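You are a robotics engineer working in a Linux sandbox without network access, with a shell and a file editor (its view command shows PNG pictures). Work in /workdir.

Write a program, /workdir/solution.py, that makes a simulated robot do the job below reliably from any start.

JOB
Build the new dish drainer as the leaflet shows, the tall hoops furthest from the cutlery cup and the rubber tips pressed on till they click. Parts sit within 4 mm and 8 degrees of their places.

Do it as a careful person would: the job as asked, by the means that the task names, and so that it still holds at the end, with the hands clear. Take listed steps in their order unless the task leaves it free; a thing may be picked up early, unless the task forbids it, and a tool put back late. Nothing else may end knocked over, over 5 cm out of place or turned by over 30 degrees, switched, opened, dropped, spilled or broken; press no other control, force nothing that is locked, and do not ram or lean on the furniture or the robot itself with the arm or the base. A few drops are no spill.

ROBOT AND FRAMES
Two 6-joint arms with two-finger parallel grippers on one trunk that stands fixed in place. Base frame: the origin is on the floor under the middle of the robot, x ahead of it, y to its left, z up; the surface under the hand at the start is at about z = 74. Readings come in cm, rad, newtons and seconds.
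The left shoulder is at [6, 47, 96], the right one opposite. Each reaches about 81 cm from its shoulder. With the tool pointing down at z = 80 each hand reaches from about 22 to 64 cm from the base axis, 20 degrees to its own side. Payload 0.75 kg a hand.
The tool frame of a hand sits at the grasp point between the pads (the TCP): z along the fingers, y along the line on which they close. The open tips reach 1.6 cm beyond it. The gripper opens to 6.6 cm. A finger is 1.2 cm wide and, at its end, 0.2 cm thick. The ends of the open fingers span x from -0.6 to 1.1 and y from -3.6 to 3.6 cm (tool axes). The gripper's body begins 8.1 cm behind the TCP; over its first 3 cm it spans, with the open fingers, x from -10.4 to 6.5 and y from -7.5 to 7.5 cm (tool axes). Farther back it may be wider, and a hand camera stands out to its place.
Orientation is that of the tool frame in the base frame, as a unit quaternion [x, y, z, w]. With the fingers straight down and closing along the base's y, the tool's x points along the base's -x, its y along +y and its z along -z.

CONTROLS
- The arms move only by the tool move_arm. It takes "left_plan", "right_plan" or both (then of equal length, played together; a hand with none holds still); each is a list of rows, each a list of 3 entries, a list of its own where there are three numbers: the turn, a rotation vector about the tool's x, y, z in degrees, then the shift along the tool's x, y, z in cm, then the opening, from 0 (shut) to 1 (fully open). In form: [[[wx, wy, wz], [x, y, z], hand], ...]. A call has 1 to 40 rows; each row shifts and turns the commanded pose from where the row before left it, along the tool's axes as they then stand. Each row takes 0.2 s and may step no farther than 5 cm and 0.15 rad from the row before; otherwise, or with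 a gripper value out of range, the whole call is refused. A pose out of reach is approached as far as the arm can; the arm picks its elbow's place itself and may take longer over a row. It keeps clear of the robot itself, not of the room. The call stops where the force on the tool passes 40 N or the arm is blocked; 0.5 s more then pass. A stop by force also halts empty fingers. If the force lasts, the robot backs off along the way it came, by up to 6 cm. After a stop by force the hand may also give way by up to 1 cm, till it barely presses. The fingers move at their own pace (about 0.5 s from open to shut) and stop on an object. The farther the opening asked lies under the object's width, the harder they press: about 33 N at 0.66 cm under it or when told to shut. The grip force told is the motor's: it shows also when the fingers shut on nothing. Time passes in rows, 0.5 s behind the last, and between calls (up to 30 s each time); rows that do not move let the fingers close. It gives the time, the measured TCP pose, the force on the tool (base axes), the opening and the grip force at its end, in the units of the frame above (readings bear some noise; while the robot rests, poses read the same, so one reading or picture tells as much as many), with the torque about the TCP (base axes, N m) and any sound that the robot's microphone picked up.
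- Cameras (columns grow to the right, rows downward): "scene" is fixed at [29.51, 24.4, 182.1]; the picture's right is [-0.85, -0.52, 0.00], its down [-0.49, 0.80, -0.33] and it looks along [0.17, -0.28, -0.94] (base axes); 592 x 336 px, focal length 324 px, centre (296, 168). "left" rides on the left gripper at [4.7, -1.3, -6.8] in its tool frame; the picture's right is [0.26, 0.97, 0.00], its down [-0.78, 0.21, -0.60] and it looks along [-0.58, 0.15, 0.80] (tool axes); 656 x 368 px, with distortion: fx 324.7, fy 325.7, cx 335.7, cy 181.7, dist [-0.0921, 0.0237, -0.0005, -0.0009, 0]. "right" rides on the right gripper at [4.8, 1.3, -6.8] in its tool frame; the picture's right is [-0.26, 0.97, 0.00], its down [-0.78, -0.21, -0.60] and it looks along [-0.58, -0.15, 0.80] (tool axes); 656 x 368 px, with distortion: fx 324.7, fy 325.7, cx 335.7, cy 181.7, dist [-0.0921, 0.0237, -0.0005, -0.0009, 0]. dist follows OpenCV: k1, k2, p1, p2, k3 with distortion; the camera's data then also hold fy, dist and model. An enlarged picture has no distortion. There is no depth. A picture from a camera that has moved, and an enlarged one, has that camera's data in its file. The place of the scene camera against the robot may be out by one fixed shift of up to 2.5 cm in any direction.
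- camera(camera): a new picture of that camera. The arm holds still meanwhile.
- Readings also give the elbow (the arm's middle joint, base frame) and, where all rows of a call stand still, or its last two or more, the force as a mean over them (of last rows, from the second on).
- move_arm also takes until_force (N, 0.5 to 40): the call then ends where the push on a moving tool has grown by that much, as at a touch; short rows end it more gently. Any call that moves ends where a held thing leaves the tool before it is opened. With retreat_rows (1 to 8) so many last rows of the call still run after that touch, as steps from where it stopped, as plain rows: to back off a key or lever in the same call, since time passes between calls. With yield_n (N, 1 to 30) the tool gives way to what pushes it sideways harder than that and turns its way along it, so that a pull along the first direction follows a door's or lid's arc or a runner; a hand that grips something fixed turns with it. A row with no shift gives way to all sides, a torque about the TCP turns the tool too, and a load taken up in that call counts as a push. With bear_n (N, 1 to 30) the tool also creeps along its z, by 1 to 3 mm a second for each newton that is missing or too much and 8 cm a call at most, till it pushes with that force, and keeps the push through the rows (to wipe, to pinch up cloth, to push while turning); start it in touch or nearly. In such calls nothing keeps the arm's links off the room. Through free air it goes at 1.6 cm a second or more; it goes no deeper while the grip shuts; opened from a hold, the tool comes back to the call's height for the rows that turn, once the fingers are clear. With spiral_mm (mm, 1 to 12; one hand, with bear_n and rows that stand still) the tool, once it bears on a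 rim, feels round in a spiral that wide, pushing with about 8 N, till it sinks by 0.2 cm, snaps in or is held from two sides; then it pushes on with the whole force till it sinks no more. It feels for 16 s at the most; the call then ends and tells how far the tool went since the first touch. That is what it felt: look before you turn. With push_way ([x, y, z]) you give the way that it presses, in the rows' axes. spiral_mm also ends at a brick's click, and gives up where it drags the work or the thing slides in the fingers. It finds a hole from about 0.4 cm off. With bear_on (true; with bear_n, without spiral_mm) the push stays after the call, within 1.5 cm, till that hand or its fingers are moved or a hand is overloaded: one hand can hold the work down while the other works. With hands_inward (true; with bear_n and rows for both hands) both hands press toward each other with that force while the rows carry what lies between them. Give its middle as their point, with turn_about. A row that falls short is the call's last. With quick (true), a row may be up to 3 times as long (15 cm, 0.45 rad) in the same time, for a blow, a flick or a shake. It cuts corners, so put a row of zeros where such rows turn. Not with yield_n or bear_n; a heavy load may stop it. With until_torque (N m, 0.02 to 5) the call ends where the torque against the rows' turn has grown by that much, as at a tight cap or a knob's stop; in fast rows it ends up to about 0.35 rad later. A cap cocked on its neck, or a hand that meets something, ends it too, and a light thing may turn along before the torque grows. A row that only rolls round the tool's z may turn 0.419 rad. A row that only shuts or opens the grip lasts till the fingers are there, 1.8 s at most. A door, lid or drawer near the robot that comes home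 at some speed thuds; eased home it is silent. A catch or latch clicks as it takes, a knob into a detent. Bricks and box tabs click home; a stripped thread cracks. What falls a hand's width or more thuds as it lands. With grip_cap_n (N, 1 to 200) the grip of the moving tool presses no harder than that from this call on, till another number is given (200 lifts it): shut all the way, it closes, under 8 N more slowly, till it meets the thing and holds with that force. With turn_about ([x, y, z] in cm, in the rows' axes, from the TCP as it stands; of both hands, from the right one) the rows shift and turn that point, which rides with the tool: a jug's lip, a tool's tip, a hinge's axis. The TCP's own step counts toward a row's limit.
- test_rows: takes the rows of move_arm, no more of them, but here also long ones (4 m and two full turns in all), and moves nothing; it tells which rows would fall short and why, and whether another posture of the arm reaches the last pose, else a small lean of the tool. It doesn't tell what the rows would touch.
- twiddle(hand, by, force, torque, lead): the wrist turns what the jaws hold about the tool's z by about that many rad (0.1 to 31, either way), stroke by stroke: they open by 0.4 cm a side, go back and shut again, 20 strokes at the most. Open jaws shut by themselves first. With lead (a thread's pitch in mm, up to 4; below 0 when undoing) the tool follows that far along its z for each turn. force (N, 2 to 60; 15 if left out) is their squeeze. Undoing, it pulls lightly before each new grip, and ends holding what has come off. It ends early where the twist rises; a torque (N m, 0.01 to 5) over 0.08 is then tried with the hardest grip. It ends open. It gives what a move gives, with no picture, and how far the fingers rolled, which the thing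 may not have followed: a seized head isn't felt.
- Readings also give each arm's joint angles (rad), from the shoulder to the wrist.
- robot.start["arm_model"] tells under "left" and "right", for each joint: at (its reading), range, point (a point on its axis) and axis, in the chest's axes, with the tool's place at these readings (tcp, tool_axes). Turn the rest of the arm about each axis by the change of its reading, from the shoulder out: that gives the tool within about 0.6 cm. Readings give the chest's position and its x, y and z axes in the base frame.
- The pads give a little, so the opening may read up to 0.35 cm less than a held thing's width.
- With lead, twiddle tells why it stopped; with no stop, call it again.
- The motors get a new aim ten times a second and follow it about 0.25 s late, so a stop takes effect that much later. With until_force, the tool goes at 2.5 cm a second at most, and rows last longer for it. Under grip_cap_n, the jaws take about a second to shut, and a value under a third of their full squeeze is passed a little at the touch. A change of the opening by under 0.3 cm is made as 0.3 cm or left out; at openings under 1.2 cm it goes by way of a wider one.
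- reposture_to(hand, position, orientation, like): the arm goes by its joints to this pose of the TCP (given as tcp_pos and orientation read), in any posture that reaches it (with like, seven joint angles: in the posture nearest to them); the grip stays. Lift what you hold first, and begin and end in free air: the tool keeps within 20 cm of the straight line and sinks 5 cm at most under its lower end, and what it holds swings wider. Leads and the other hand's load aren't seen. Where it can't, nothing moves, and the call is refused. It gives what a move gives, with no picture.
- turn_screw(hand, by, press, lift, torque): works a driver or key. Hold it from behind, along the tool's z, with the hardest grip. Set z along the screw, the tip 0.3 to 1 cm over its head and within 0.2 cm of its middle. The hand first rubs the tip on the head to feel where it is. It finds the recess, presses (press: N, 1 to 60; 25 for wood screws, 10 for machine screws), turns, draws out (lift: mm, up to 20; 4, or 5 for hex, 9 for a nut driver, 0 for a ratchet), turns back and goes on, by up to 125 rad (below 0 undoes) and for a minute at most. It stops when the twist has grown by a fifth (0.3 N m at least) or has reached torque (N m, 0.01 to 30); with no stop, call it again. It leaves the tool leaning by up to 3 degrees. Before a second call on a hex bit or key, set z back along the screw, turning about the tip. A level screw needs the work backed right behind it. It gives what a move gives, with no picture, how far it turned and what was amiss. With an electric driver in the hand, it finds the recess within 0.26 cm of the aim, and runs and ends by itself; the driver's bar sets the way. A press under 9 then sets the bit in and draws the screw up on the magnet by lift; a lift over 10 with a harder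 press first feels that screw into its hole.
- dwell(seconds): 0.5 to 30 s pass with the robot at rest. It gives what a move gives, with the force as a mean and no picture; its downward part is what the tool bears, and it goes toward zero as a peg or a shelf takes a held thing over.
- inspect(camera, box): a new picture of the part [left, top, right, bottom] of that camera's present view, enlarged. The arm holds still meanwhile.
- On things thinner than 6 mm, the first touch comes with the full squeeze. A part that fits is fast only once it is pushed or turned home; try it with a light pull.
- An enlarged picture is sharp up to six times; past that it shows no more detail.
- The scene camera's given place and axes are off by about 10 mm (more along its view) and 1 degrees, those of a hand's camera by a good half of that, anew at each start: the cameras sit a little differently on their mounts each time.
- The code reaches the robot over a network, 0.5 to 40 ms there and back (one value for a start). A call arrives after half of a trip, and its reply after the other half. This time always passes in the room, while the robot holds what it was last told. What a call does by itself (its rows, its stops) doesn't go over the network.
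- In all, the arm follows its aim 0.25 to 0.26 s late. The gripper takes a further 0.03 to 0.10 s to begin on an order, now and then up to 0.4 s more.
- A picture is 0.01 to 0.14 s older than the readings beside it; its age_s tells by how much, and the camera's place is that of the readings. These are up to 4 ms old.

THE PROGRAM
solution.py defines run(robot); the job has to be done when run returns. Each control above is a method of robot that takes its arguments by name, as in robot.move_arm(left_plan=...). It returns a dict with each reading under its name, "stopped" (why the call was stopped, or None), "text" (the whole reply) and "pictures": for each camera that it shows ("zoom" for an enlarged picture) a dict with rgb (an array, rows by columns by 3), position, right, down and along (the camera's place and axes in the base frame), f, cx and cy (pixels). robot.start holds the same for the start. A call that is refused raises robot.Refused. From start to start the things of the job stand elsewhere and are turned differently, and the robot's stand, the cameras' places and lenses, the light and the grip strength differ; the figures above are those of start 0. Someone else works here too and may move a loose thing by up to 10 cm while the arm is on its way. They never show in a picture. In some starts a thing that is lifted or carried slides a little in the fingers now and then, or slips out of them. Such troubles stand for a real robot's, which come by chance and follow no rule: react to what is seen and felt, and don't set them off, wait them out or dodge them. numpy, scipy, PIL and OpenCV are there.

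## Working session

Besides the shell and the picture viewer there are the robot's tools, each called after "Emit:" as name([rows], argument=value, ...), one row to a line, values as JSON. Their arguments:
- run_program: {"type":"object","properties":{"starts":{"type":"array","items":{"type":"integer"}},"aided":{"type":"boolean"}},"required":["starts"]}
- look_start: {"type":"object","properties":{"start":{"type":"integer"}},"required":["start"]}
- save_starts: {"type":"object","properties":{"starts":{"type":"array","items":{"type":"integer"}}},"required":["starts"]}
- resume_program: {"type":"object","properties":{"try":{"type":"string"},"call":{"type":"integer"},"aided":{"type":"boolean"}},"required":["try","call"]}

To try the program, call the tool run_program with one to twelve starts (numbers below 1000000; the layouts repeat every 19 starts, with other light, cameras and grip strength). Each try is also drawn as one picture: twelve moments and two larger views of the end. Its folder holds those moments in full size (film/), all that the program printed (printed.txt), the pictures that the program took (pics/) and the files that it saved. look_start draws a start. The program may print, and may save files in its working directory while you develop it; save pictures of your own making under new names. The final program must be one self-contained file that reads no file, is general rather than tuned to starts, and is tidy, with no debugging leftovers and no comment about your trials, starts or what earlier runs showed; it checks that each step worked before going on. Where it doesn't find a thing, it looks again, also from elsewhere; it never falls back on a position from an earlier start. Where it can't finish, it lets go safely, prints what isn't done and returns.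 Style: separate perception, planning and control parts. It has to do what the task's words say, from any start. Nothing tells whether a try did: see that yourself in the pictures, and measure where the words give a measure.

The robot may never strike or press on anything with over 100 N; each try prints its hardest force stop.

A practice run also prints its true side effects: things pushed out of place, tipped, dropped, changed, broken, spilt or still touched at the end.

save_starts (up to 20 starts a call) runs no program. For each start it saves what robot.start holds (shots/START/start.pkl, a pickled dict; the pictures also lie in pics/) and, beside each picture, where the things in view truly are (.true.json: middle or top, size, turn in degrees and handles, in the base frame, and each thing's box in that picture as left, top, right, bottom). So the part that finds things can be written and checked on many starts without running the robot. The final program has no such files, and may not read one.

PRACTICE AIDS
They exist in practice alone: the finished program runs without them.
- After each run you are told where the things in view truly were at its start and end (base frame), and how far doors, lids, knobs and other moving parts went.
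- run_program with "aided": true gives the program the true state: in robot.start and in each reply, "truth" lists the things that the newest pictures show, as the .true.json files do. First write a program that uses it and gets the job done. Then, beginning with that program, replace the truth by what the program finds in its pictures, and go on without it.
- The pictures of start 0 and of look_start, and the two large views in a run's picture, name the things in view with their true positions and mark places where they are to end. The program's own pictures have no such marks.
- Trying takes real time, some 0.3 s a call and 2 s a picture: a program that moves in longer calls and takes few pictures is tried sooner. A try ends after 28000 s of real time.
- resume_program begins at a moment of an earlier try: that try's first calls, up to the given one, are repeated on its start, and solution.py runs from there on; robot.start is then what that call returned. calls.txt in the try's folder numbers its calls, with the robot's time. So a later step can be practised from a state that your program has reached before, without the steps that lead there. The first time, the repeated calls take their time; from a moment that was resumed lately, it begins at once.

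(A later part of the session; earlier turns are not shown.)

```bash
cd /workdir; cat src/44_fit.py src/52_sights.py src/54_grasps.py
```

```text
# ======================================================================================
# Perception: fitting a body's outline to pictures
# ======================================================================================
def hulls(view, body, frame):
    """For each piece: its corners on the outline, as points and as pixels."""
    points = apply(frame, body.corners)
    pixels = view.project(points).astype(np.float32)
    for span in body.spans:
        order = cv2.convexHull(pixels[span], returnPoints=False)[:, 0] + span.start
        yield points[order], pixels[order]


def covered(view, things):
    """The view with pictures of the depth and the material of its blockers and of these (body, pose) pairs."""
    shapes = []
    for body, frame in [*view.blockers, *things]:
        local = apply(inverse(view.pose) @ frame, body.corners)
        if local[:, 2].max() < 1:
            continue
        pixels = view.project(np.c_[local[:, :2], np.maximum(local[:, 2], 0.5)], np.eye(4))
        if np.all(pixels.max(axis=0) > 0) and np.all(pixels.min(axis=0) < view.size):
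            pixels, firsts = pixels.round().astype(np.int32), [span.start for span in body.spans]
            depths = np.add.reduceat(local[:, 2], firsts) / np.diff([*firsts, len(local)])
            shapes += [(depth, MATERIALS.index(material), pixels[span])
                       for depth, span, material in zip(depths, body.spans, body.materials) if depth > 0]
    view.cover = np.empty((*view.size[::-1], 2), np.float32)
    cv2.rectangle(view.cover, (0, 0), view.size.tolist(), (1e3, -1), cv2.FILLED)
    for depth, material, pixels in sorted(shapes, key=lambda shape: -shape[0]):
        cv2.fillConvexPoly(view.cover, cv2.convexHull(pixels), (float(depth), material))
    return view


def lookup(image, pixels):
    column, row = np.moveaxis(np.clip(pixels.round().astype(int), 0, np.subtract(image.shape[1::-1], 1)), -1, 0)
    return image[row, column]


# A body that is sought around guess. Spread tells how far it may be turned and shifted in the axes of pivot.
# Nothing of it shows below floor.
Subject = collections.namedtuple("Subject", "body guess pivot spread floor")


class Outline:
    """The part of a body's outline that shows in one view."""

    SPACING = 0.3

    def __init__(self, view, body, frame, floor):
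        self.view = view
        points, normals, kinds, mask = [], [], [], np.zeros(view.size[::-1], np.uint8)
        for material, (corners, pixels) in zip(body.materials, hulls(view, body, frame)):
            cv2.fillConvexPoly(mask, (pixels * 16).astype(np.int32), 1, shift=4)
            corners, sides = np.vstack([corners, corners[:1]]), np.roll(pixels, -1, axis=0) - pixels
            way = np.r_[0, np.cumsum(np.linalg.norm(np.diff(corners, axis=0), axis=1))]
            at = np.arange(self.SPACING / 2, way[-1], self.SPACING)
            points.append(np.column_stack([np.interp(at, way, column) for column in corners.T]))
            normals.append(unit(sides[np.searchsorted(way, at) - 1] @ [[0, -1], [1, 0]]))
            kinds += [MATERIALS.index(material)] * len(at)
        points, normals, kinds = np.vstack(points), np.vstack(normals), np.array(kinds, int)
        pixels, depth = view.project(points), np.maximum(view.depth(points), 1)
        across = normals * (view.focal[0] / depth)[:, None]
        keep = view.inside(pixels, 2) & (points[:, 2] > floor) & (depth > 3)
        keep &= lookup(mask, pixels + normals * 1.5 + across * 0.05) == 0
        for offset in (0.12, 0.3) if body is HOLES else (-0.15, 0.0, 0.15, 0.3):
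            near, material = lookup(view.cover, pixels + across * offset).T
            keep &= (near > depth + 0.5) & (material != kinds) & (material != MATERIALS.index("robot"))
        self.points, self.normals, self.across = points[keep], normals[keep], across[keep]
        self.pixels, self.kinds = pixels[keep], kinds[keep]

    def tones(self, offsets):
        """The picture's tones on lines across the outline."""
        tones = np.zeros((len(self.kinds), len(offsets)), np.float32)
        for kind in set(self.kinds):
            chosen = self.kinds == kind
            lines = self.pixels[chosen, None] + self.across[chosen, None] * offsets[:, None]
            tones[chosen] = sample(self.view.tone(MATERIALS[kind]), lines)
        return tones

    def slopes(self, pivot):
        """How far each outline point moves outward as the body turns and shifts in the axes of pivot."""
        rays = self.view.pose[:3, :2] @ self.normals.T
        sight = unit(self.points - self.view.pose[:3, 3])
        along = self.view.pose[:3, 2]
        outward = (rays.T - along * (np.sum(rays.T * sight, axis=1) / (sight @ along))[:, None]) @ pivot[:3, :3]
        return np.c_[np.cross(apply(inverse(pivot), self.points), outward), outward]


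def edge_strength(tones, width):
    """From 0 to 1: how clearly the tone falls outward over this many steps."""
    fall = -ndimage.gaussian_filter1d(tones, width, axis=1, order=1, mode="nearest") * width * 2.5
    return np.tanh(np.maximum(fall, 0))


def doubt(subject, covariance):
    """The standard deviation of a subject's marks, given that of its turn and shift."""
    arms = apply(inverse(subject.pivot) @ subject.guess, subject.body.marks)
    slopes = np.concatenate([np.cross(np.eye(3), arms[:, None]), np.broadcast_to(np.eye(3), (8, 3, 3))], axis=1)
    slopes = slopes @ subject.pivot[:3, :3].T * [1, 1, 0.6]
    return np.sqrt(np.einsum("nik,ij,njk", slopes, covariance, slopes) / 8)


class Fit:
    """The pose of a subject that best explains some covered views. Quality is the share of its outline that was met."""

    STEP, FEWEST = 0.025, 12

    def __init__(self, views, subject):
        self.views, self.subject, self.spread = views, subject, np.asarray(subject.spread, float)
        self.step, self.count, self.quality, self.doubt = np.zeros(6), 0, 0.0, np.inf
        if self._search() and self._refine(0.2) and self._refine(0.1):
            self._refine(0.06)

    @property
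    def pose(self):
        return nudged(self.subject.pivot, self.step) @ inverse(self.subject.pivot) @ self.subject.guess

    def _measure(self, reach):
        subject, offsets = self.subject, np.arange(-round(reach / self.STEP), round(reach / self.STEP) + 1) * self.STEP
        self.outlines = [Outline(view, subject.body, self.pose, subject.floor) for view in self.views]
        self.count = sum(len(outline.points) for outline in self.outlines)
        pivot = shifted(subject.pivot, subject.pivot[:3, :3] @ self.step[3:])
        return (offsets, np.vstack([outline.tones(offsets) for outline in self.outlines]),
                np.vstack([outline.slopes(pivot) for outline in self.outlines]))

    def _search(self):
        """Tries many poses, closer and closer round the best."""
        subject = self.subject
        size = np.linalg.norm(apply(inverse(subject.pivot) @ subject.guess, subject.body.corners), axis=1).max()
        _, tones, slopes = self._measure(min(0.4 + 2.5 * (self.spread[:3].max() * size + self.spread[3:].max()), 3.5))
        if self.count < self.FEWEST:
            return False
        chosen = np.unique(np.linspace(0, self.count - 1, 220).astype(int))
        tones, slopes = tones[chosen], (slopes[chosen] * self.spread / self.STEP).astype(np.float32)
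        random, last = np.random.default_rng(0), tones.shape[1] - 1
        tries = random.normal(size=(2000, 6)) * random.uniform(0.2, 1.3, (2000, 1))
        for width in (8, 6, 4, 3, 2):
            strength = edge_strength(tones, width)
            places = np.clip((tries.astype(np.float32) @ slopes.T + (last + 1) / 2).astype(np.int32), 0, last)
            score = strength[np.arange(len(chosen)), places].mean(axis=1) - 0.004 * np.sum(tries ** 2, axis=1)
            best = tries[np.argsort(-score)[:25]]
            stride = np.linalg.cholesky(np.linalg.inv(slopes.T @ slopes / len(slopes) / width ** 2 + np.eye(6)))
            tries = np.vstack([best, np.repeat(best, 28, axis=0) + random.normal(size=(700, 6)) @ stride.T * 0.45])
        self.step = best[0] * self.spread
        return True

    def _refine(self, window):
        """Moves the outline onto the nearest edges within this distance."""
        offsets, tones, slopes = self._measure(window + 0.3)
        if self.count < self.FEWEST:
            self.quality = 0.0
            return False
        fall = -ndimage.gaussian_filter1d(tones, 1.6, axis=1, order=1, mode="nearest") * 4
        peak = np.argmax(np.tanh(fall) * np.exp(-0.5 * (offsets / window) ** 2), axis=1)
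        edges = offsets[peak]
        for _ in range(3):
            share = np.maximum(fall, 1e-6) ** 2 * np.exp(-0.5 * ((offsets - edges[:, None]) / 0.06) ** 2)
            edges = share @ offsets / share.sum(axis=1)
        strength = np.tanh(np.maximum(fall[np.arange(self.count), peak], 0) * 2)
        rows, change = np.c_[slopes, np.ones(self.count)], np.zeros(7)
        prior = np.diag(1 / np.r_[self.spread, 0.04] ** 2)
        for scale in (window, window / 2, 0.04, 0.04):
            weight = (strength / (1 + ((edges - rows @ change) / scale) ** 2)) ** 2 / 0.08 ** 2
            covariance = np.linalg.inv(rows.T * weight @ rows + prior)
            change = covariance @ (rows.T * weight @ edges - prior @ np.r_[self.step, 0])
        self.step = np.r_[rotation_vector(rotation(change[:3]) @ rotation(self.step[:3])), self.step[3:] + change[3:6]]
        inner, outer = (tones[np.arange(self.count), np.clip(peak + step, 0, len(offsets) - 1)] for step in (-8, 8))
        self.matched = (abs(edges - rows @ change) < 0.08) & (strength > 0.45) & (inner - outer > 0.15)
        self.quality = self.matched.sum() / sum(SHOWING[outline.kinds].sum() for outline in self.outlines)
        self.doubt = doubt(self.subject, covariance[:6, :6])
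        return True
# ======================================================================================
# Planning: where to look from
# ======================================================================================
def travel_cost(start, end):
    return np.sum(abs(end - start) * [1, 1, 1, 0.5, 0.5, 0.3], axis=-1)


class Sights:
    """Chooses the postures from which a hand's camera learns the most."""

    def __init__(self, world):
        self.world, self.random = world, np.random.default_rng(0)

    def around(self, arm, target, distances, steepest, count, scatter=0.0):
        """Roomy postures from which the camera is aimed at target, leaning no farther than steepest."""
        random, space = self.random, Space(self.world, arm)
        for stretch in (1.0, 1.3):
            tools = [arm.camera.aimed(target + random.uniform(-scatter, scatter, 3) * [1, 1, 0],
                                      random.uniform(*distances) * stretch,
                                      bearing(random.uniform(-np.pi, np.pi), steepest * random.uniform() ** 0.6),
                                      random.normal(size=3)) for _ in range(20 * count)]
            postures = arm.chain.reach(np.array(tools))
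            postures = postures[(arm.chain.room(postures) > 0.08) & (abs(postures[:, 3]) < 2.2)]
            yield from (q for q in postures if space.roomy(q, arm.opening))

    def _preview(self, arm, q, things):
        view = arm.camera.preview(q)
        view.blockers = self.world.robot_in_view(arm, q)
        return covered(view, things)

    def for_subject(self, arm, subject, things, known, steepest, may_stay):
        """Postures, the best first, each with what is known of the subject's pose after a look from there."""
        body, ranked = subject.body, []
        middle, distances = apply(subject.guess, body.middle), np.array([15, 27]) + min(body.size, 25) * 0.35
        postures = [arm.q] * may_stay + list(itertools.islice(self.around(arm, middle, distances, steepest, 30), 30))
        for q in postures:
            view = self._preview(arm, q, things)
            slopes = Outline(view, body, subject.guess, subject.floor).slopes(subject.pivot)
            noise = (0.005 * np.linalg.norm(middle - view.pose[:3, 3])) ** 2 + len(slopes) * 0.015 ** 2
            after = known + slopes.T @ slopes / noise
            cost = np.log(doubt(subject, np.linalg.inv(after))) + 0.04 * travel_cost(arm.q, q) - 0.1 * np.log(len(slopes) + 1)
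            if len(slopes) >= Fit.FEWEST / 2:
                ranked.append((cost, q, after))
        return [entry[1:] for entry in sorted(ranked, key=lambda entry: entry[0])]

    def for_region(self, arm, points, known):
        """Postures, the best first, each with how well these points are pinned down after a look from there."""
        things, ranked, size = self.world.things([DECK]), [], np.ptp(points, axis=0).max() / 2
        for q in itertools.islice(self.around(arm, points.mean(axis=0), (size + 14, size + 28), 0.9, 40, 0.45 * size), 40):
            view = self._preview(arm, q, things)
            pixels, depth = view.project(points), view.depth(points)
            near, material = lookup(view.cover, pixels).T
            seen = view.inside(pixels, 5) & (near > depth - 1) & (material != MATERIALS.index("robot"))
            rays = unit(points - view.pose[:3, 3])
            after = known + (np.eye(3) - rays[:, :, None] * rays[:, None]) * (seen * np.minimum((size + 22) / depth, 1))[:, None, None]
            gain = np.mean(np.log(np.minimum(np.linalg.eigvalsh(after), 2) + 0.1))
            ranked.append((0.01 * travel_cost(arm.q, q) - gain, q, after))
        return [entry[1:] for entry in sorted(ranked, key=lambda entry: entry[0])]
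# ======================================================================================
# Planning: grasps
# ======================================================================================
STAND_OFF = 4.5


class Grasp:
    """A tool pose in a part's frame. Risk rates how surely it holds, skew how badly it suits putting the part in."""

    def __init__(self, kind, frame, width, risk=0.0, skew=0.0):
        self.kind, self.frame, self.width, self.risk, self.skew = kind, frame, width, risk, skew
        self.opening = min(width + 1.25, FULL_OPENING)

    def moved(self, frame):
        """The same grasp, taken as sound, at another pose in the part's frame."""
        grasp = Grasp(self.kind, frame, self.width, self.risk, self.skew)
        grasp.fits = True
        return grasp

    def hand(self, hand, back=0.0):
        frame = backed(self.frame, back)
        return [(palm_body(hand), frame), (finger_body(self.opening), frame)]

    def fits(self):
        """Whether the open hand gets there without touching the part."""
        return all(body.clearance(frame, self.kind.body.cloud, 1.0) > 0.25
                   for hand, back in [("left", 0), ("right", 0), ("left", STAND_OFF / 2)] for body, frame in self.hand(hand, back))


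def pinches(kind, point, outward, along, width, pitches, leans=(0,), risk=0.0, depths=(0.4, 1.0)):
    """Grasps of this point that come from outward, leaned about along and pitched toward it by these degrees."""
    for leaned, pitch, flip, depth in itertools.product(np.radians(leans), np.radians(pitches), (1, -1), depths):
        closing = cross(along, outward)
        turn = rotation(along * leaned) @ rotation(-closing * pitch) @ axes(-outward, flip * closing)
        slant = np.arccos(np.clip(-turn[2, 2], -1, 1))
        yield Grasp(kind, pose(turn, point) @ pose(None, [-0.15, 0, -depth]), width, risk + 0.5 * (depth - 0.4),
                    0.6 * slant ** 2 + 3 * turn[2, 1] ** 2 + 0.12 * np.hypot(*point[:2]))


@functools.cache
def grasps(kind):
    """All grasps of a kind of part, but for those that its turns give."""
    top, wire, wide = kind.body.high[2], 0.55, range(-60, 61, 15)
    leans, flat = (-30, -15, 0, 15, 30), (-90, -60, 60, 90)
    if kind in (TALL_HOOP, LOW_HOOP):
        bar, slope = top - wire / 2, unit([1, 0, 1])
        sites = [([x, 0, bar], Z, X, wire, wide, leans) for x in (0, 1.2, 2.3)]
        sites += [([2.5, 0, bar - 2] + 2 * slope, slope, cross(Y, slope), wire, range(-45, 46, 15), (0,), 0.2),
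                  ([4.5, 0, bar - 3], X, Z, wire, range(-45, 46, 15), (0,), 0.3)]
        sites += [(*site, wire, (-40, -20, 0, 20, 40), flat, 0.5, (1.4,)) for site in [([0, 0, bar], Z, X), ([4.5, 0, bar - 3.5], X, Z)]]
    elif kind is HANDLE:
        sites = [([x, 0, top - 0.8], Z, X, 1.6, wide, leans) for x in (0, 1.6, 3.1)]
        sites += [([x, 0, top - 0.8], Z, X, 1.6, (-40, -20, 0, 20, 40), flat, 0.3, (1.1,)) for x in (0, 2.5)]
    elif kind is POST:
        sites = [([0, 0, z], X, Z, 1.36, range(-45, 91, 15), (0,), 0.0, (0.4, 1.15)) for z in (10.2, 8.5, 6.3, 3.8)]
    elif kind is TIP:
        sites = [([0, 0, 1.15], X, Z, 1.86, range(-60, 91, 10), (0,), 0.0, (0.9, 1.15))]
    elif kind is LEDGE:
        sites = [([0, 0, top], Z, X, 0.33, range(-45, 46, 15), (0,), 0.0, (0.85,))]
    elif kind is DIVIDER:
        sites = [([x, 0, top - 0.9], Z, X, 0.36, range(-75, 76, 15)) for x in (0, 0.8)]
        sites += [([1.5, 0, z], X, Z, 0.36, range(-45, 46, 15), (0,), 0.2) for z in (2.0, 5.5)]
        sites += [([0, 0, z], Y, Z, 4.8, range(-45, 46, 15), (0,), 0.6, (1.5,)) for z in (3.0, 5.0)]
    else:
        x, y, z = kind.body.high - [0.15, 0.15, 0.6]
        fine, depths = range(-60, 61, 5 if kind is DISH else 15), (1.2,) if kind is DISH else (0.3, 1.0)
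        sites = [([share * x, 0, z], Z, X, 2 * y + 0.3, fine, (0,), 0.0, depths) for share in (0, 0.3, 0.6)]
        sites += [([x, share * y, z], Z, Y, 0.3, fine, (0,), 0.3, depths) for share in (-0.55, 0, 0.55)]
        sites += [([share * x, y, z], Z, X, 0.3, fine, (0,), 0.3, depths) for share in (-0.55, 0, 0.55)]
    return [grasp for site in sites for grasp in pinches(kind, *site)]


def turns(kind):
    return np.array([pose(rot_z(2 * np.pi * k / kind.turns)) for k in range(kind.turns)])


def hands_apart(first, second, hand):
    """How far two hands stay from each other while a part goes from the first grasp, of this hand, to the second."""
    least = 1.5
    for back, other_back in [(0, 0), (0, STAND_OFF / 2), (STAND_OFF / 2, 0), (0, STAND_OFF), (STAND_OFF, 0)]:
        for (body, frame), extra in zip(first.hand(hand, back), (0.6, 0.0)):
            points = np.vstack([apply(at, other.cloud) for other, at in second.hand(OTHER[hand], other_back)])
            least = body.clearance(frame, points, least + extra) - extra
            if least < 0:
                return least
    return least


# An arm with a grasp on a part that has the pose frame.
Hold = collections.namedtuple("Hold", "cost arm grasp frame")


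class Stances:
    """The ways in which one arm can grip a part at one pose, or let it go there."""

    def __init__(self, space, choices, frame):
        kind, chain = choices[0].kind, space.arm.chain
        self.space, self.choices, self.frames, self.holds = space, choices, frame @ turns(kind), {}
        tools = self.frames @ np.array([grasp.frame for grasp in choices])[:, None]
        stops = np.array([tools] * 6)
        for stop, (back, rise) in zip(stops, [(0, 0), (0.5, 0), (1, 0), (0, 3), (0, kind.depth + 6), (1, 5)]):
            stop[..., :3, 3] += rise * Z - back * STAND_OFF * tools[..., :3, 2]
        self.postures = chain.reach(stops)
        room = chain.room(self.postures).min(axis=0)
        lowest = (tools[..., 2, :3] @ finger_body(2.0).corners.T).min(axis=-1) + tools[..., 2, 3]
        usable = ((room > 0.01) & (abs(self.postures - self.postures[0]).max(axis=(0, -1)) < 0.9)
                  & (lowest > apply(frame, kind.body.corners)[:, 2].min() - 0.1))
        self.strain = np.where(usable, 3 * np.maximum(0.25 - room, 0) + 0.06 * self.postures[0, ..., 3] ** 2, np.inf)
        self.least = self.strain.min(axis=1)

    def hold(self, index):
        """The best hold with this one of the grasps; its cost is infinite if there is none."""
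        if index not in self.holds:
            grasp = self.choices[index]
            best = Hold(np.inf, self.space.arm, grasp, None)
            for turn in np.argsort(self.strain[index]):
                if self.strain[index, turn] > best.cost - 0.2 or np.isinf(self.strain[index, turn]) or not grasp.fits:
                    break
                clearance = 0.9
                for q in self.postures[:4, index, turn]:
                    clearance = self.space.clearance(q, grasp.opening, clearance) if clearance > 0.15 else 0.0
                cost = self.strain[index, turn] + 4 * (0.9 - clearance) ** 2
                if clearance > 0.15 and cost < best.cost:
                    best = Hold(cost, self.space.arm, grasp, self.frames[turn])
            self.holds[index] = best
        return self.holds[index]


class InAir:
    """Like Stances, for a part in the air: there the arm is free to use any of these grasps."""

    def __init__(self, arm, choices, frame=None):
        self.arm, self.choices, self.frame, self.least = arm, choices, frame, np.zeros(len(choices))

    def hold(self, index):
        return Hold(0.0 if self.choices[index].fits else np.inf, self.arm, self.choices[index], self.frame)
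```

```bash
cd /workdir; cat dev/hook.py; cat lg.py; cat src/00_head.py src/40_view.py
```

```text
# ---------------- development hook (never part of the final file) ----------------
import os, time, pickle, traceback, re, sys
np.set_printoptions(precision=2, suppress=True, linewidth=200)
_L = dict(depth=0, calls=0, clock=0.0, pic=0, t0=time.time(), truth={})
def LOG(*a):
    with open('log.txt', 'a') as f: print('%4d %4.0f ' % (_L['calls'], _L['clock']) + ' ' * _L['depth'], *a, file=f)
def _pz(T): return '[%.2f %.2f %.2f h%.0f l%.1f]' % (*T[:3, 3], np.degrees(heading(T)), np.degrees(lean(T)))
def _d(o):
    if isinstance(o, Part): return o.kind.name + _pz(o.pose)
    if isinstance(o, Arm): return o.hand
    if isinstance(o, Seat): return 'seat ' + o.kind.name
    if isinstance(o, Hold):
        g = o.grasp.frame
        return '%s(%.1f,%.1f,%.1f p%d l%d c%.1f)' % (o.arm.hand[0], *apply(g, [.15, 0, .6]), np.degrees(np.arccos(np.clip(-g[2, 2], -1, 1))), np.degrees(np.arcsin(min(1, abs(g[2, 1])))), o.cost)
    if isinstance(o, Plan): return 'plan %.1f %s %s %s' % (o.cost, _d(o.first), o.way, _d(o.second)) if o.way else 'noplan'
    if isinstance(o, Fit): return 'fit q%.2f n%d v%d d%.3f step %s %s' % (o.quality, o.count, len(o.views), o.doubt, np.degrees(o.step[:3]).round(1), o.step[3:].round(2))
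    if isinstance(o, (float, np.floating)): return '%.2f' % o
    if isinstance(o, (bool, np.bool_, int, str)): return str(o)
    if type(o) is tuple: return ' '.join(map(_d, o))
    return ''
class _Robot:
    def __init__(s, r): s.r = r; s.start = r.start; s.Refused = r.Refused
    def __getattr__(s, n):
        def call(**k):
            _L['calls'] += 1
            try: o = getattr(s.r, n)(**k)
            except s.Refused as e:
                LOG('REFUSED', n, str(e)[:200]); raise
            _L['clock'] = o.get('clock', _L['clock']); _L['last'] = o
            odd = [l for l in o['text'].split('\n') if l.strip() and not re.match(r'stops so far|(left|right)_|clock|chest|Picture|picture|(left|right) joints allow', l)]
            odd = [l for l in odd if l not in _L.setdefault('plain', set())]
            if n in ('camera', 'inspect'): odd = []
            if odd or o['stopped']: LOG('!!', n, o['stopped'], ' | '.join(odd)[:260], [o.get(h + '_joint angles') for h in HANDS] if o['stopped'] or 'leant' in o['text'] else '')
            for t in o.get('truth') or []: _L['truth'].setdefault(t['name'], []).append(t)
            return o
        return call
def _draw(f):
    ims = []; k = 0
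    for o in getattr(f, 'outlines', []):
        im = (255 * (o.view.rgb / 255.) ** .65).astype(np.uint8)
        for p in o.pixels:
            ok = f.matched[k] if hasattr(f, 'matched') and k < len(f.matched) else 0
            cv2.circle(im, tuple(int(round(a)) for a in p), 1, (0, 255, 0) if ok else (255, 0, 0), -1); k += 1
        ims.append(cv2.resize(im, (492, 276), interpolation=cv2.INTER_AREA))
    return ims
def _save(ims, name):
    if not ims: return ''
    os.makedirs('dbg', exist_ok=True); _L['pic'] += 1; n = '%03d_%s' % (_L['pic'], name)
    cv2.imwrite('dbg/' + n + '.jpg', np.hstack(ims)[:, :, ::-1], [cv2.IMWRITE_JPEG_QUALITY, 80]); return n
def _wrap(cls, name, pre=True):
    f = getattr(cls, name)
    def g(self, *a, **k):
        head = ' '.join(x for x in map(_d, a) if x)
        if pre: LOG('>', name, head)
        _L['depth'] += 1; _L['fit'] = None
        try: r = f(self, *a, **k)
        except Trouble as e:
            _L['depth'] -= 1; LOG('X', name, e, _fitinfo(name, True)); raise
        _L['depth'] -= 1
        after = ' '.join(_d(x) for x in a if isinstance(x, Part))
        if isinstance(r, Fit): _L['fit'] = r
        info = _fitinfo(name, r is None and name == 'measure')
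        if not pre: LOG('=', name, head if not after else after, '->', _d(r) if not isinstance(r, Fit) else '', info)
        return r
    setattr(cls, name, g)
def _fitinfo(name, bad):
    f = _L.get('fit'); _L['fit'] = None
    if f is None or name not in ('measure', 'glance'): return ''
    if bad or f.quality < CFG.get('keep', 0.5):
        pickle.dump((f.views, f.subject), open('fit_%03d.pkl' % (_L['pic'] + 1), 'wb'))
    return _d(f) + ' ' + _save(_draw(f), name)
_fi = Fit.__init__
def _fi2(s, *a, **k): _fi(s, *a, **k); _L['fit'] = s
Fit.__init__ = _fi2
for c, names in [(Handler, 'pick hand_over set_down insert draw_deck'), (Inspector, 'calibrate'), (Job, 'survey recover find_anew check')]:
    for n in names.split(): _wrap(c, n)
for c, names in [(Inspector, 'measure glance deck _deck_anew in_hand at_rest near_hand'), (Job, 'choose'), (Arm, 'settle'), (Handler, '_line_up _enter _lower _press'), (Mover, 'park')]:
    for n in names.split(): _wrap(c, n, False)
_se = Job.seated
def _se2(s, seat):
    p = seat.part; g = s.world.seat_pose(seat); r = inverse(g) @ p.pose
    if getattr(p, '_shown', None) is p.relative: return _se(s, seat)
    p._shown = p.relative
    LOG('SEATED', p.kind.name, (apply(r, p.body.middle) - p.body.middle).round(2), 'lean %.1f' % np.degrees(lean(r)), 'turn %.1f' % np.degrees(wrapped(heading(r), np.pi)) if p.kind.turns == 2 else '')
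    return _se(s, seat)
Job.seated = _se2
_sj = Arm.set_jaws
def _sj2(s, o):
    _sj(s, o)
    if o == 0: LOG('gripped', s.hand, s.opening)
Arm.set_jaws = _sj2
_be = Arm.bear
def _be2(s, q, f, *a):
    _be(s, q, f, *a); LOG('bear', f, 'off', (s.tool[:3, 3] - s.chain.tool(q)[:3, 3]).round(2), 'F', s.reply[s.hand + '_contact_force'], 'turn %.1f' % np.degrees(gap(s.tool, s.chain.tool(q))[1]))
Arm.bear = _be2
_ca = Calibration.add
def _ca2(s, v, m):
    r = _ca(s, v, m); _L.setdefault('cal', []).append(int(r)); _L['calobj'] = s; return r
Calibration.add = _ca2
_sf = Search.find
def _sf2(s, kind, most, things, upright):
    r = _sf(s, kind, most, things, upright)
    ims = []
    for v in s.views:
        im = (255 * (v.rgb / 255.) ** .65).astype(np.uint8)
        for T in r:
            for _, px in hulls(v, kind.body, T): cv2.polylines(im, [px.round().astype(np.int32)], True, (0, 255, 0))
        ims.append(cv2.resize(im, (492, 276), interpolation=cv2.INTER_AREA))
    bad = len(r) < most
    if bad and CFG.get('keepsearch'): pickle.dump((s.views, s.low, kind.name, things), open('search_%03d.pkl' % (_L['pic'] + 1), 'wb'))
    LOG('find', kind.name, len(r), 'of', most, *map(_pz, r), _save(ims, 'find') if bad or not upright else '')
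    return r
Search.find = _sf2
class _Stop(BaseException): pass
class _P(pickle.Pickler):
    def persistent_id(s, o):
        if isinstance(o, _Robot): return 'robot'
        for k, v in globals().items():
            if o is v and isinstance(v, (Kind, Body)): return k
        if isinstance(o, Body):
            for k, v in globals().items():
                if isinstance(v, Kind) and v.body is o: return k + '.body'
        if isinstance(o, type) and o.__name__ in globals() and globals()[o.__name__] is o and o.__module__ == __name__: return o.__name__
class _U(pickle.Unpickler):
    def persistent_load(s, k): return _L['robot'] if k == 'robot' else eval(k)
class pickle_:
    loads = staticmethod(pickle.loads)
    @staticmethod
    def dump(o, f): _P(f).dump(o); f.close()
_pk = pickle; pickle = pickle_
_ch = Job.choose
def _ch2(s, seat):
    k = s.seats.index(seat)
    if k >= CFG.get('stop', 99): raise _Stop()
    if k != _L.get('seat'):
        _L['seat'] = k
        if k == 0 and 'calobj' in _L:
            LOG('cal', ''.join(map(str, _L['cal'])), 'table %.2f' % s.world.table, _pz(s.world.deck), *[np.degrees(a.chain.error[:6]).round(1) for a in s.world.arms.values()])
        os.makedirs('state', exist_ok=True); pickle.dump(s, open('state/%02d_%d.pkl' % (k, _L['calls']), 'wb'))
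        LOG('==== seat', k, seat.kind.name, 'real %.0f' % (time.time() - _L['t0']))
    return _ch(s, seat)
Job.choose = _ch2
_fo = Arm.follow
def _fo2(s, path, *a, **k):
    q0, t0 = s.q, s.trim.copy(); _fo(s, path, *a, **k)
    _L.setdefault('moves', []).append((s.hand, len(path), k.get('learn', 0), q0, path[-1], s.aim, s.q, s.way.copy(), t0, s.chain.load(s.q), s.chain.jacobian(s.q)))
Arm.follow = _fo2
_print = print
def print(*a, **k):
    if 'file' in k: return _print(*a, **k)
    LOG('PRINT', *a)
    if CFG.get('print'): _print(*a)
_run = run
def run(robot):
    robot = _L['robot'] = _Robot(robot)
    try:
        if CFG.get('state'):
            job = _U(open(CFG['state'], 'rb')).load(); _L['calls'] = int(CFG['state'].split('_')[-1][:-4])
            if 'script' in CFG: CFG['script'](job)
            else: job.complete(); job.leave()
        elif 'script' in CFG: CFG['script'](Job(robot))
        else: _run(robot)
    except _Stop: pass
    except Exception:
        LOG(traceback.format_exc()); _print(traceback.format_exc()[-300:])
    pickle.dump(_L.get('moves'), open('moves.pkl', 'wb'))
    import resource; LOG('END real %.0f cpu %.0f mb %.0f' % (time.time() - _L['t0'], time.process_time(), resource.getrusage(0).ru_maxrss / 1024))
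import sys,glob,re
# lg.py run [-q] : one line a seat, and all troubles
for r in sorted(sum([glob.glob('/workdir/runs/%s*'%a) for a in sys.argv[1:] if a[0]!='-'],[])):
    print('##',r.split('/')[-1]); cur=''; odd=False
    def flush():
        global cur,odd
        if cur and (odd or '-q' not in sys.argv): print(cur)
        cur=''; odd=False
    for l in open(r+'/log.txt'):
        l=l.rstrip(); t=l[10:].strip(); call=l[:4].strip()
        if t.startswith('==== seat'): flush(); cur=t[10:].split(' real')[0]+':'
        elif t.startswith('> check'): flush(); cur='check:'
        elif t.startswith('> '): cur+=' '+t.split()[1][:4]+(re.findall(r' ([lr])\(',t) or [''])[0].upper()
        elif t.startswith('= _line_up'): cur+=' '+t.split('->')[1].strip()
        elif t.startswith('bear'): cur+=' b'+t.split()[1]
        elif t.startswith('= glance') and 'False' in t: cur+=' (glance q%s %s)'%(re.search(r'fit q([\d.]+)',t)[1],t.split()[-1][:3])
        elif t.startswith('SEATED'): cur+=' %.2f'%sum(float(x)**2 for x in t[t.index('[')+1:t.index(']')].split())**.5+'/'+t.split('lean ')[1].split()[0]
        elif t.startswith('= measure') and 'fit q' in t and float(re.search(r'fit q([\d.]+)',t)[1])<.55: cur+=' (q%s %s)'%(re.search(r'fit q([\d.]+)',t)[1],t.split()[-1][:3])
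        elif t.startswith('!!') and 'heard: snap' in t and 'stopped' not in t and 'leant' not in t: cur+=' CLICK'
        elif t.startswith(('PRINT','!!','REFUSED','Traceback')) or 'Error' in l: cur+='\n    @%s %s\n   '%(call,t[:230] or l[:200]); odd=True
        elif t.startswith('find') and t.endswith('_find'): cur+='\n    @%s %s\n   '%(call,t[:100]+' '+t[-8:]); odd=True
        elif t.startswith('END'): flush(); print(l)
    flush()
"""Builds the dish drainer with two arms, in the order of its leaflet.

Lengths are in cm and angles in rad; poses are 4 x 4 matrices in the base frame.
"""
import collections
import contextlib
import copy
import functools
import itertools

import cv2
import numpy as np
from scipy import ndimage
from scipy.optimize import least_squares
from scipy.spatial import ConvexHull, cKDTree
from scipy.spatial.transform import Rotation

HANDS = ("left", "right")
OTHER = {"left": "right", "right": "left"}
SIDE = {"left": -1, "right": 1}
X, Y, Z = np.eye(3)
FULL_OPENING = 6.6


class Trouble(Exception):
    """A step did not come out as it should."""


class Lost(Trouble):
    """A part is not where it was thought to be."""

    def __init__(self, part):
        super().__init__(f"the {part.kind.name} is not where it was")
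        self.part = part
# ======================================================================================
# Perception: pictures and cameras
# ======================================================================================
# For each material: the mix of the colours' logarithms in which it stands out from what lies around it.
TONES = {"black": (-0.5, -0.5, -0.5), "beech": (2.4, 0.0, -3.0), "teal": (-2.0, 2.0, 0.0), "hole": (-0.8, -0.8, -0.8)}
MATERIALS = [*TONES, "deck", "robot"]
# The share of each material's outline that can be expected to show; beech is much like the table.
SHOWING = np.array([1.0, 0.55, 1.0, 1.0])


class View:
    """A picture with its lens, and the joint readings of the hand that took it."""

    def __init__(self, picture, hand, q):
        self.hand, self.q = hand, q
        self.rgb = np.asarray(picture["rgb"])
        self.gray = self.rgb.astype(np.float32).mean(axis=2)
        self.size = np.array(self.gray.shape[::-1])
        self.focal = np.array([picture["f"], picture.get("fy") or picture["f"]], float)
        self.centre = np.array([picture["cx"], picture["cy"]]) - 0.5
        self.dist = None if picture.get("dist") is None else np.array(picture["dist"], float)
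        self.pose, self.blockers, self.cover = None, [], None
        self.tones = {}

    def tone(self, material):
        if material not in self.tones:
            colours = np.log(cv2.GaussianBlur(self.rgb.astype(np.float32), (0, 0), 0.7) + 12)
            self.tones[material] = colours @ np.float32(TONES[material])
        return self.tones[material]

    def project(self, points, camera=None):
        """Pixels of these points; those beside or behind the camera land far outside."""
        camera = self.pose if camera is None else camera
        local = (np.asarray(points, float) - camera[:3, 3]) @ camera[:3, :3]
        depth = np.maximum(local[..., 2], 1e-3)
        x, y = local[..., 0] / depth, local[..., 1] / depth
        if self.dist is not None:
            k1, k2, p1, p2, _ = self.dist
            r = np.minimum(x * x + y * y, 3.0)
            scale = 1 + k1 * r + k2 * r * r
            x, y = (x * (scale + 2 * p1 * np.clip(y, -2, 2)) + p2 * (r + 2 * np.minimum(x * x, 3)),
                    y * (scale + 2 * p2 * np.clip(x, -2, 2)) + p1 * (r + 2 * np.minimum(y * y, 3)))
        return np.clip(np.stack([x, y], axis=-1) * self.focal + self.centre, -9999, 9999)

    def depth(self, points):
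        return (points - self.pose[:3, 3]) @ self.pose[:3, 2]

    def inside(self, pixels, border=0.0):
        return np.all((pixels >= border) & (pixels <= self.size - 1 - border), axis=-1)


def sample(image, pixels):
    """The image's values at these pixels."""
    flat = pixels.reshape(-1, 2).astype(np.float32)
    padded = np.zeros((-(-max(len(flat), 1) // 1024) * 1024, 2), np.float32)
    padded[:len(flat)] = flat
    values = cv2.remap(image, padded.reshape(-1, 1024, 2), None, cv2.INTER_LINEAR, borderMode=cv2.BORDER_REPLICATE)
    return values.reshape((-1,) + image.shape[2:])[:len(flat)].reshape(pixels.shape[:-1] + image.shape[2:])


def camera_pose(picture):
    u, _, v = np.linalg.svd(np.column_stack([picture["right"], picture["down"], picture["along"]]))
    return pose(u @ v, picture["position"])


def tool_reading(reply, hand):
    return pose(Rotation.from_quat(reply[hand + "_orientation"]).as_matrix(), reply[hand + "_tcp_pos"])


def joint_reading(reply, hand, chain):
    """The joint angles, sharpened by the finer reading of the tool's pose."""
    q = np.delete(reply[hand + "_joint angles"], 2)
    told, at = tool_reading(reply, hand), chain.forward(q)
    miss = np.r_[told[:3, 3] - at[:3, 3], rotation_vector(told[:3, :3] @ at[:3, :3].T)]
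    weight = np.array([1 / 0.012] * 3 + [1 / 0.0008] * 3)
    rows = np.vstack([chain.jacobian(q) * weight[:, None], np.eye(6) / 0.0007])
    return q + np.linalg.lstsq(rows, np.r_[miss * weight, np.zeros(6)], rcond=None)[0]


class HandCamera:
    """Takes the pictures of one hand's camera and knows how it sits on the tool."""

    def __init__(self, robot, hand, chain):
        self.robot, self.hand, self.chain = robot, hand, chain
        picture = robot.start["pictures"][hand]
        q = joint_reading(robot.start, hand, chain)
        self.told_mount = inverse(chain.forward(q)) @ camera_pose(picture)
        self.error = np.zeros(6)
        self.lens = View(picture, hand, q)

    @property
    def mount(self):
        return nudged(self.told_mount, self.error)

    def place(self, view):
        view.pose = self.chain.tool(view.q) @ self.mount
        return view

    def _view(self, picture):
        q = self.chain.solve(camera_pose(picture) @ inverse(self.told_mount))
        return self.place(View(picture, self.hand, q))

    def preview(self, q):
        """A view without a picture of its own, as from readings q."""
        view = copy.copy(self.lens)
        view.q = q
        return self.place(view)

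    def whole(self):
        return self._view(self.robot.camera(camera=self.hand)["pictures"][self.hand])

    def zoom(self, points, q, margin=8.0):
        """An enlarged picture that takes in these points, with the arm at readings q."""
        size = self.lens.size
        pixels = np.clip(self.lens.project(points, self.chain.tool(q) @ self.mount), 0, size)
        low, high = pixels.min(axis=0) - margin, pixels.max(axis=0) + margin
        span = size * np.clip(np.max((high - low) / size), 1 / 6, 1)
        corner = np.clip((low + high - span) / 2, 0, size - span)
        box = [int(round(value)) for value in np.r_[corner, corner + span]]
        return self._view(self.robot.inspect(camera=self.hand, box=box)["pictures"]["zoom"])

    def aimed(self, target, distance, direction, up, pixel=(330, 80)):
        """The tool pose from which target shows at this pixel, seen along direction, the camera on its up side."""
        mount = self.mount
        ray = mount[:3, :3] @ unit(np.r_[(pixel - self.lens.centre) / self.lens.focal, 1])
        turn = axes(direction, cross(direction, up)) @ axes(ray, cross(ray, X)).T
        return pose(turn, target - distance * unit(direction) - turn @ mount[:3, 3])
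```

```bash
cd /workdir; cat src/10_geometry.py | sed -n 4,200p; sed -n '/^class Body/,$p' src/15_body.py; cat dev/ed.py; cat dev/s_tip.py; nproc; free -g
```

```text
def pose(rotation=None, position=None):
    result = np.eye(4)
    if rotation is not None:
        result[:3, :3] = rotation
    if position is not None:
        result[:3, 3] = position
    return result


def inverse(frame):
    return pose(frame[:3, :3].T, -frame[:3, :3].T @ frame[:3, 3])


def apply(frame, points):
    return np.asarray(points, float) @ frame[:3, :3].T + frame[:3, 3]


def shifted(frame, shift):
    return pose(frame[:3, :3], frame[:3, 3] + shift)


def backed(tool, distance):
    return shifted(tool, -distance * tool[:3, 2])


def rotation(vector):
    return cv2.Rodrigues(np.asarray(vector, float))[0]


def rotation_vector(matrix):
    return Rotation.from_matrix(matrix).as_rotvec()


def rot_x(angle):
    c, s = np.cos(angle), np.sin(angle)
    return np.array([[1.0, 0, 0], [0, c, -s], [0, s, c]])


def rot_y(angle):
    c, s = np.cos(angle), np.sin(angle)
    return np.array([[c, 0, s], [0, 1.0, 0], [-s, 0, c]])


def rot_z(angle):
    c, s = np.cos(angle), np.sin(angle)
    return np.array([[c, -s, 0], [s, c, 0], [0, 0, 1.0]])


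def unit(vector):
    vector = np.asarray(vector, float)
    return vector / np.maximum(np.linalg.norm(vector, axis=-1, keepdims=True), 1e-12)


def cross(a, b):
    return np.array([a[1] * b[2] - a[2] * b[1], a[2] * b[0] - a[0] * b[2], a[0] * b[1] - a[1] * b[0]])


def axes(z_axis, y_axis):
    """The rotation with this z axis and a y axis as near to the given one as can be."""
    z_axis = unit(z_axis)
    y_axis = unit(y_axis - z_axis * np.dot(y_axis, z_axis))
    return np.column_stack([cross(y_axis, z_axis), y_axis, z_axis])


def nudged(frame, step):
    """The frame turned by step[:3] and shifted by step[3:6], both in its own axes."""
    return frame @ pose(rotation(step[:3]), step[3:6])


def between(start, end, share):
    turn = rotation_vector(start[:3, :3].T @ end[:3, :3])
    return pose(start[:3, :3] @ rotation(turn * share), start[:3, 3] + (end[:3, 3] - start[:3, 3]) * share)


def gap(a, b):
    """Distance and angle between two poses."""
    cosine = (np.trace(a[:3, :3].T @ b[:3, :3]) - 1) / 2
    return np.linalg.norm(a[:3, 3] - b[:3, 3]), np.arccos(np.clip(cosine, -1, 1))


def heading(frame):
    return np.arctan2(frame[1, 0], frame[0, 0])


def lean(frame):
    return np.arccos(np.clip(frame[2, 2], -1, 1))


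def wrapped(angle, period=2 * np.pi):
    return (angle + period / 2) % period - period / 2


def bearing(azimuth, tilt):
    """The direction that leans by tilt from straight down toward this azimuth."""
    return np.array([np.cos(azimuth) * np.sin(tilt), np.sin(azimuth) * np.sin(tilt), -np.cos(tilt)])
class Body:
    """A rigid thing made of convex pieces, each given by its material and its corners.

    Its marks are the points by which its pose is judged: the corners of its box, or the ends of its axis.
    """

    def __init__(self, pieces, spacing=0.4, hollow=False, turned=False):
        self.materials = [material for material, _ in pieces]
        self.pieces = [corners for _, corners in pieces]
        self.corners = np.vstack(self.pieces)
        ends = np.cumsum([len(corners) for corners in self.pieces])
        self.spans = [slice(end - len(corners), end) for end, corners in zip(ends, self.pieces)]
        self.low, self.high = self.corners.min(axis=0), self.corners.max(axis=0)
        self.middle, self.box = (self.low + self.high) / 2, block(self.low, self.high)
        self.marks = self.box * Z if turned else self.box
        self.feet, self.size = self.marks[::2], np.linalg.norm(self.high - self.low)
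        self.spacing, self.hollow = spacing, hollow

    def faces(self):
        """The planes of all pieces, and the index at which each piece's planes begin."""
        planes = [np.unique(ConvexHull(corners).equations.round(4), axis=0) for corners in self.pieces]
        return np.vstack(planes), np.cumsum([0] + [len(group) for group in planes[:-1]])

    def cloud(self):
        """Points spread over the surface."""
        points = []
        for corners in self.pieces:
            hull = ConvexHull(corners)
            for (a, b, c), plane in zip(corners[hull.simplices], hull.equations):
                if not (self.hollow and plane[2] > 0.9):
                    count = int(max(np.linalg.norm([b - a, c - a, c - b], axis=1)) / self.spacing * 1.5) + 1
                    i, j = np.nonzero(np.add.outer(np.arange(count + 1), np.arange(count + 1)) <= count)
                    points.append(a + np.outer(i / count, b - a) + np.outer(j / count, c - a))
        points = np.vstack(points)
        return points[np.unique(np.floor(points / self.spacing), axis=0, return_index=True)[1]]

    def core(self):
        """For each material, some points spread through the inside."""
        points = np.random.default_rng(0).uniform(self.low, self.high, (12000, 3))
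        planes, firsts = self.faces
        depths = np.maximum.reduceat(planes[:, :3] @ points.T + planes[:, 3:], firsts)
        inside = depths.min(axis=0) < -0.12
        points, materials = points[inside], np.array(self.materials)[depths.argmin(axis=0)[inside]]
        chosen = np.sort(np.unique(np.floor((points - self.low) / 0.9), axis=0, return_index=True)[1])[:48]
        return {material: points[chosen][materials[chosen] == material] for material in set(materials[chosen])}

    def distances(self, points):
        """A lower bound of each point's distance from the body; below zero inside it."""
        planes, firsts = self.faces
        return np.maximum.reduceat(planes[:, :3] @ points.T + planes[:, 3:], firsts).min(axis=0)

    def clearance(self, frame, points, enough):
        """How far these points stay from the body at this pose, up to enough."""
        local = (points - frame[:3, 3]) @ frame[:3, :3]
        local = local[np.all(abs(local - self.middle) < self.high - self.middle + enough, axis=1)]
        return self.distances(local).min(initial=enough)
def sub(f,a,b):
    f='/workdir/'+(f if '/' in f else 'src/'+f)
    s=open(f).read(); assert s.count(a)==1,(f,a,s.count(a)); open(f,'w').write(s.replace(a,b))
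def _script(job):
    seat=job.seats[15]; part,plan=job.choose(seat); job.handler.pick(part,plan.first)
    part,plan=job.choose(seat); h=job.handler; arm=part.holder; obs=job.world.other(arm); ins=job.inspector; w=job.world
    def sub(): return Subject(part.body, part.pose, backed(part.holder.tool, -0.5), (0.05, 0.08, 0.04, 0.3, 0.15, 0.3), 0)
    out=[]
    def own(): out.append(('own',covered(ins._snap(arm,sub()),w.things([part])),covered(ins._snap(arm),w.things([part])),sub(),seat.base.part.pose))
    own(); h._bring_over(part,plan.second.frame,3.1); own()
    ins.at_rest(obs,seat.base.part)
    for ht in (6,3,1.8): arm.glide(h._over(part,h._goal(part,seat),ht),8); own()
    arm.glide(h._over(part,h._goal(part,seat),6),8)
    job.mover.park(obs)
    job.mover.bring(arm,pose(axes(bearing(1.2,1.0),X),[42,-5,100])); own()
    for k in range(6):
        s=sub(); things=w.things([part])
        ins._visit(obs, ins.sights.for_subject(obs, s, things, np.diag(1/np.square(s.spread)), 1.5, False)[k%3:])
        out.append(('obs',covered(ins._snap(obs,s),things),None,s,None))
    pickle.dump(out,open('tip.pkl','wb'))
CFG['script']=_script
2
               total        used        free      shared  buff/cache   available
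Mem:               3           0           3           0           0           3
Swap:              0           0           0
```

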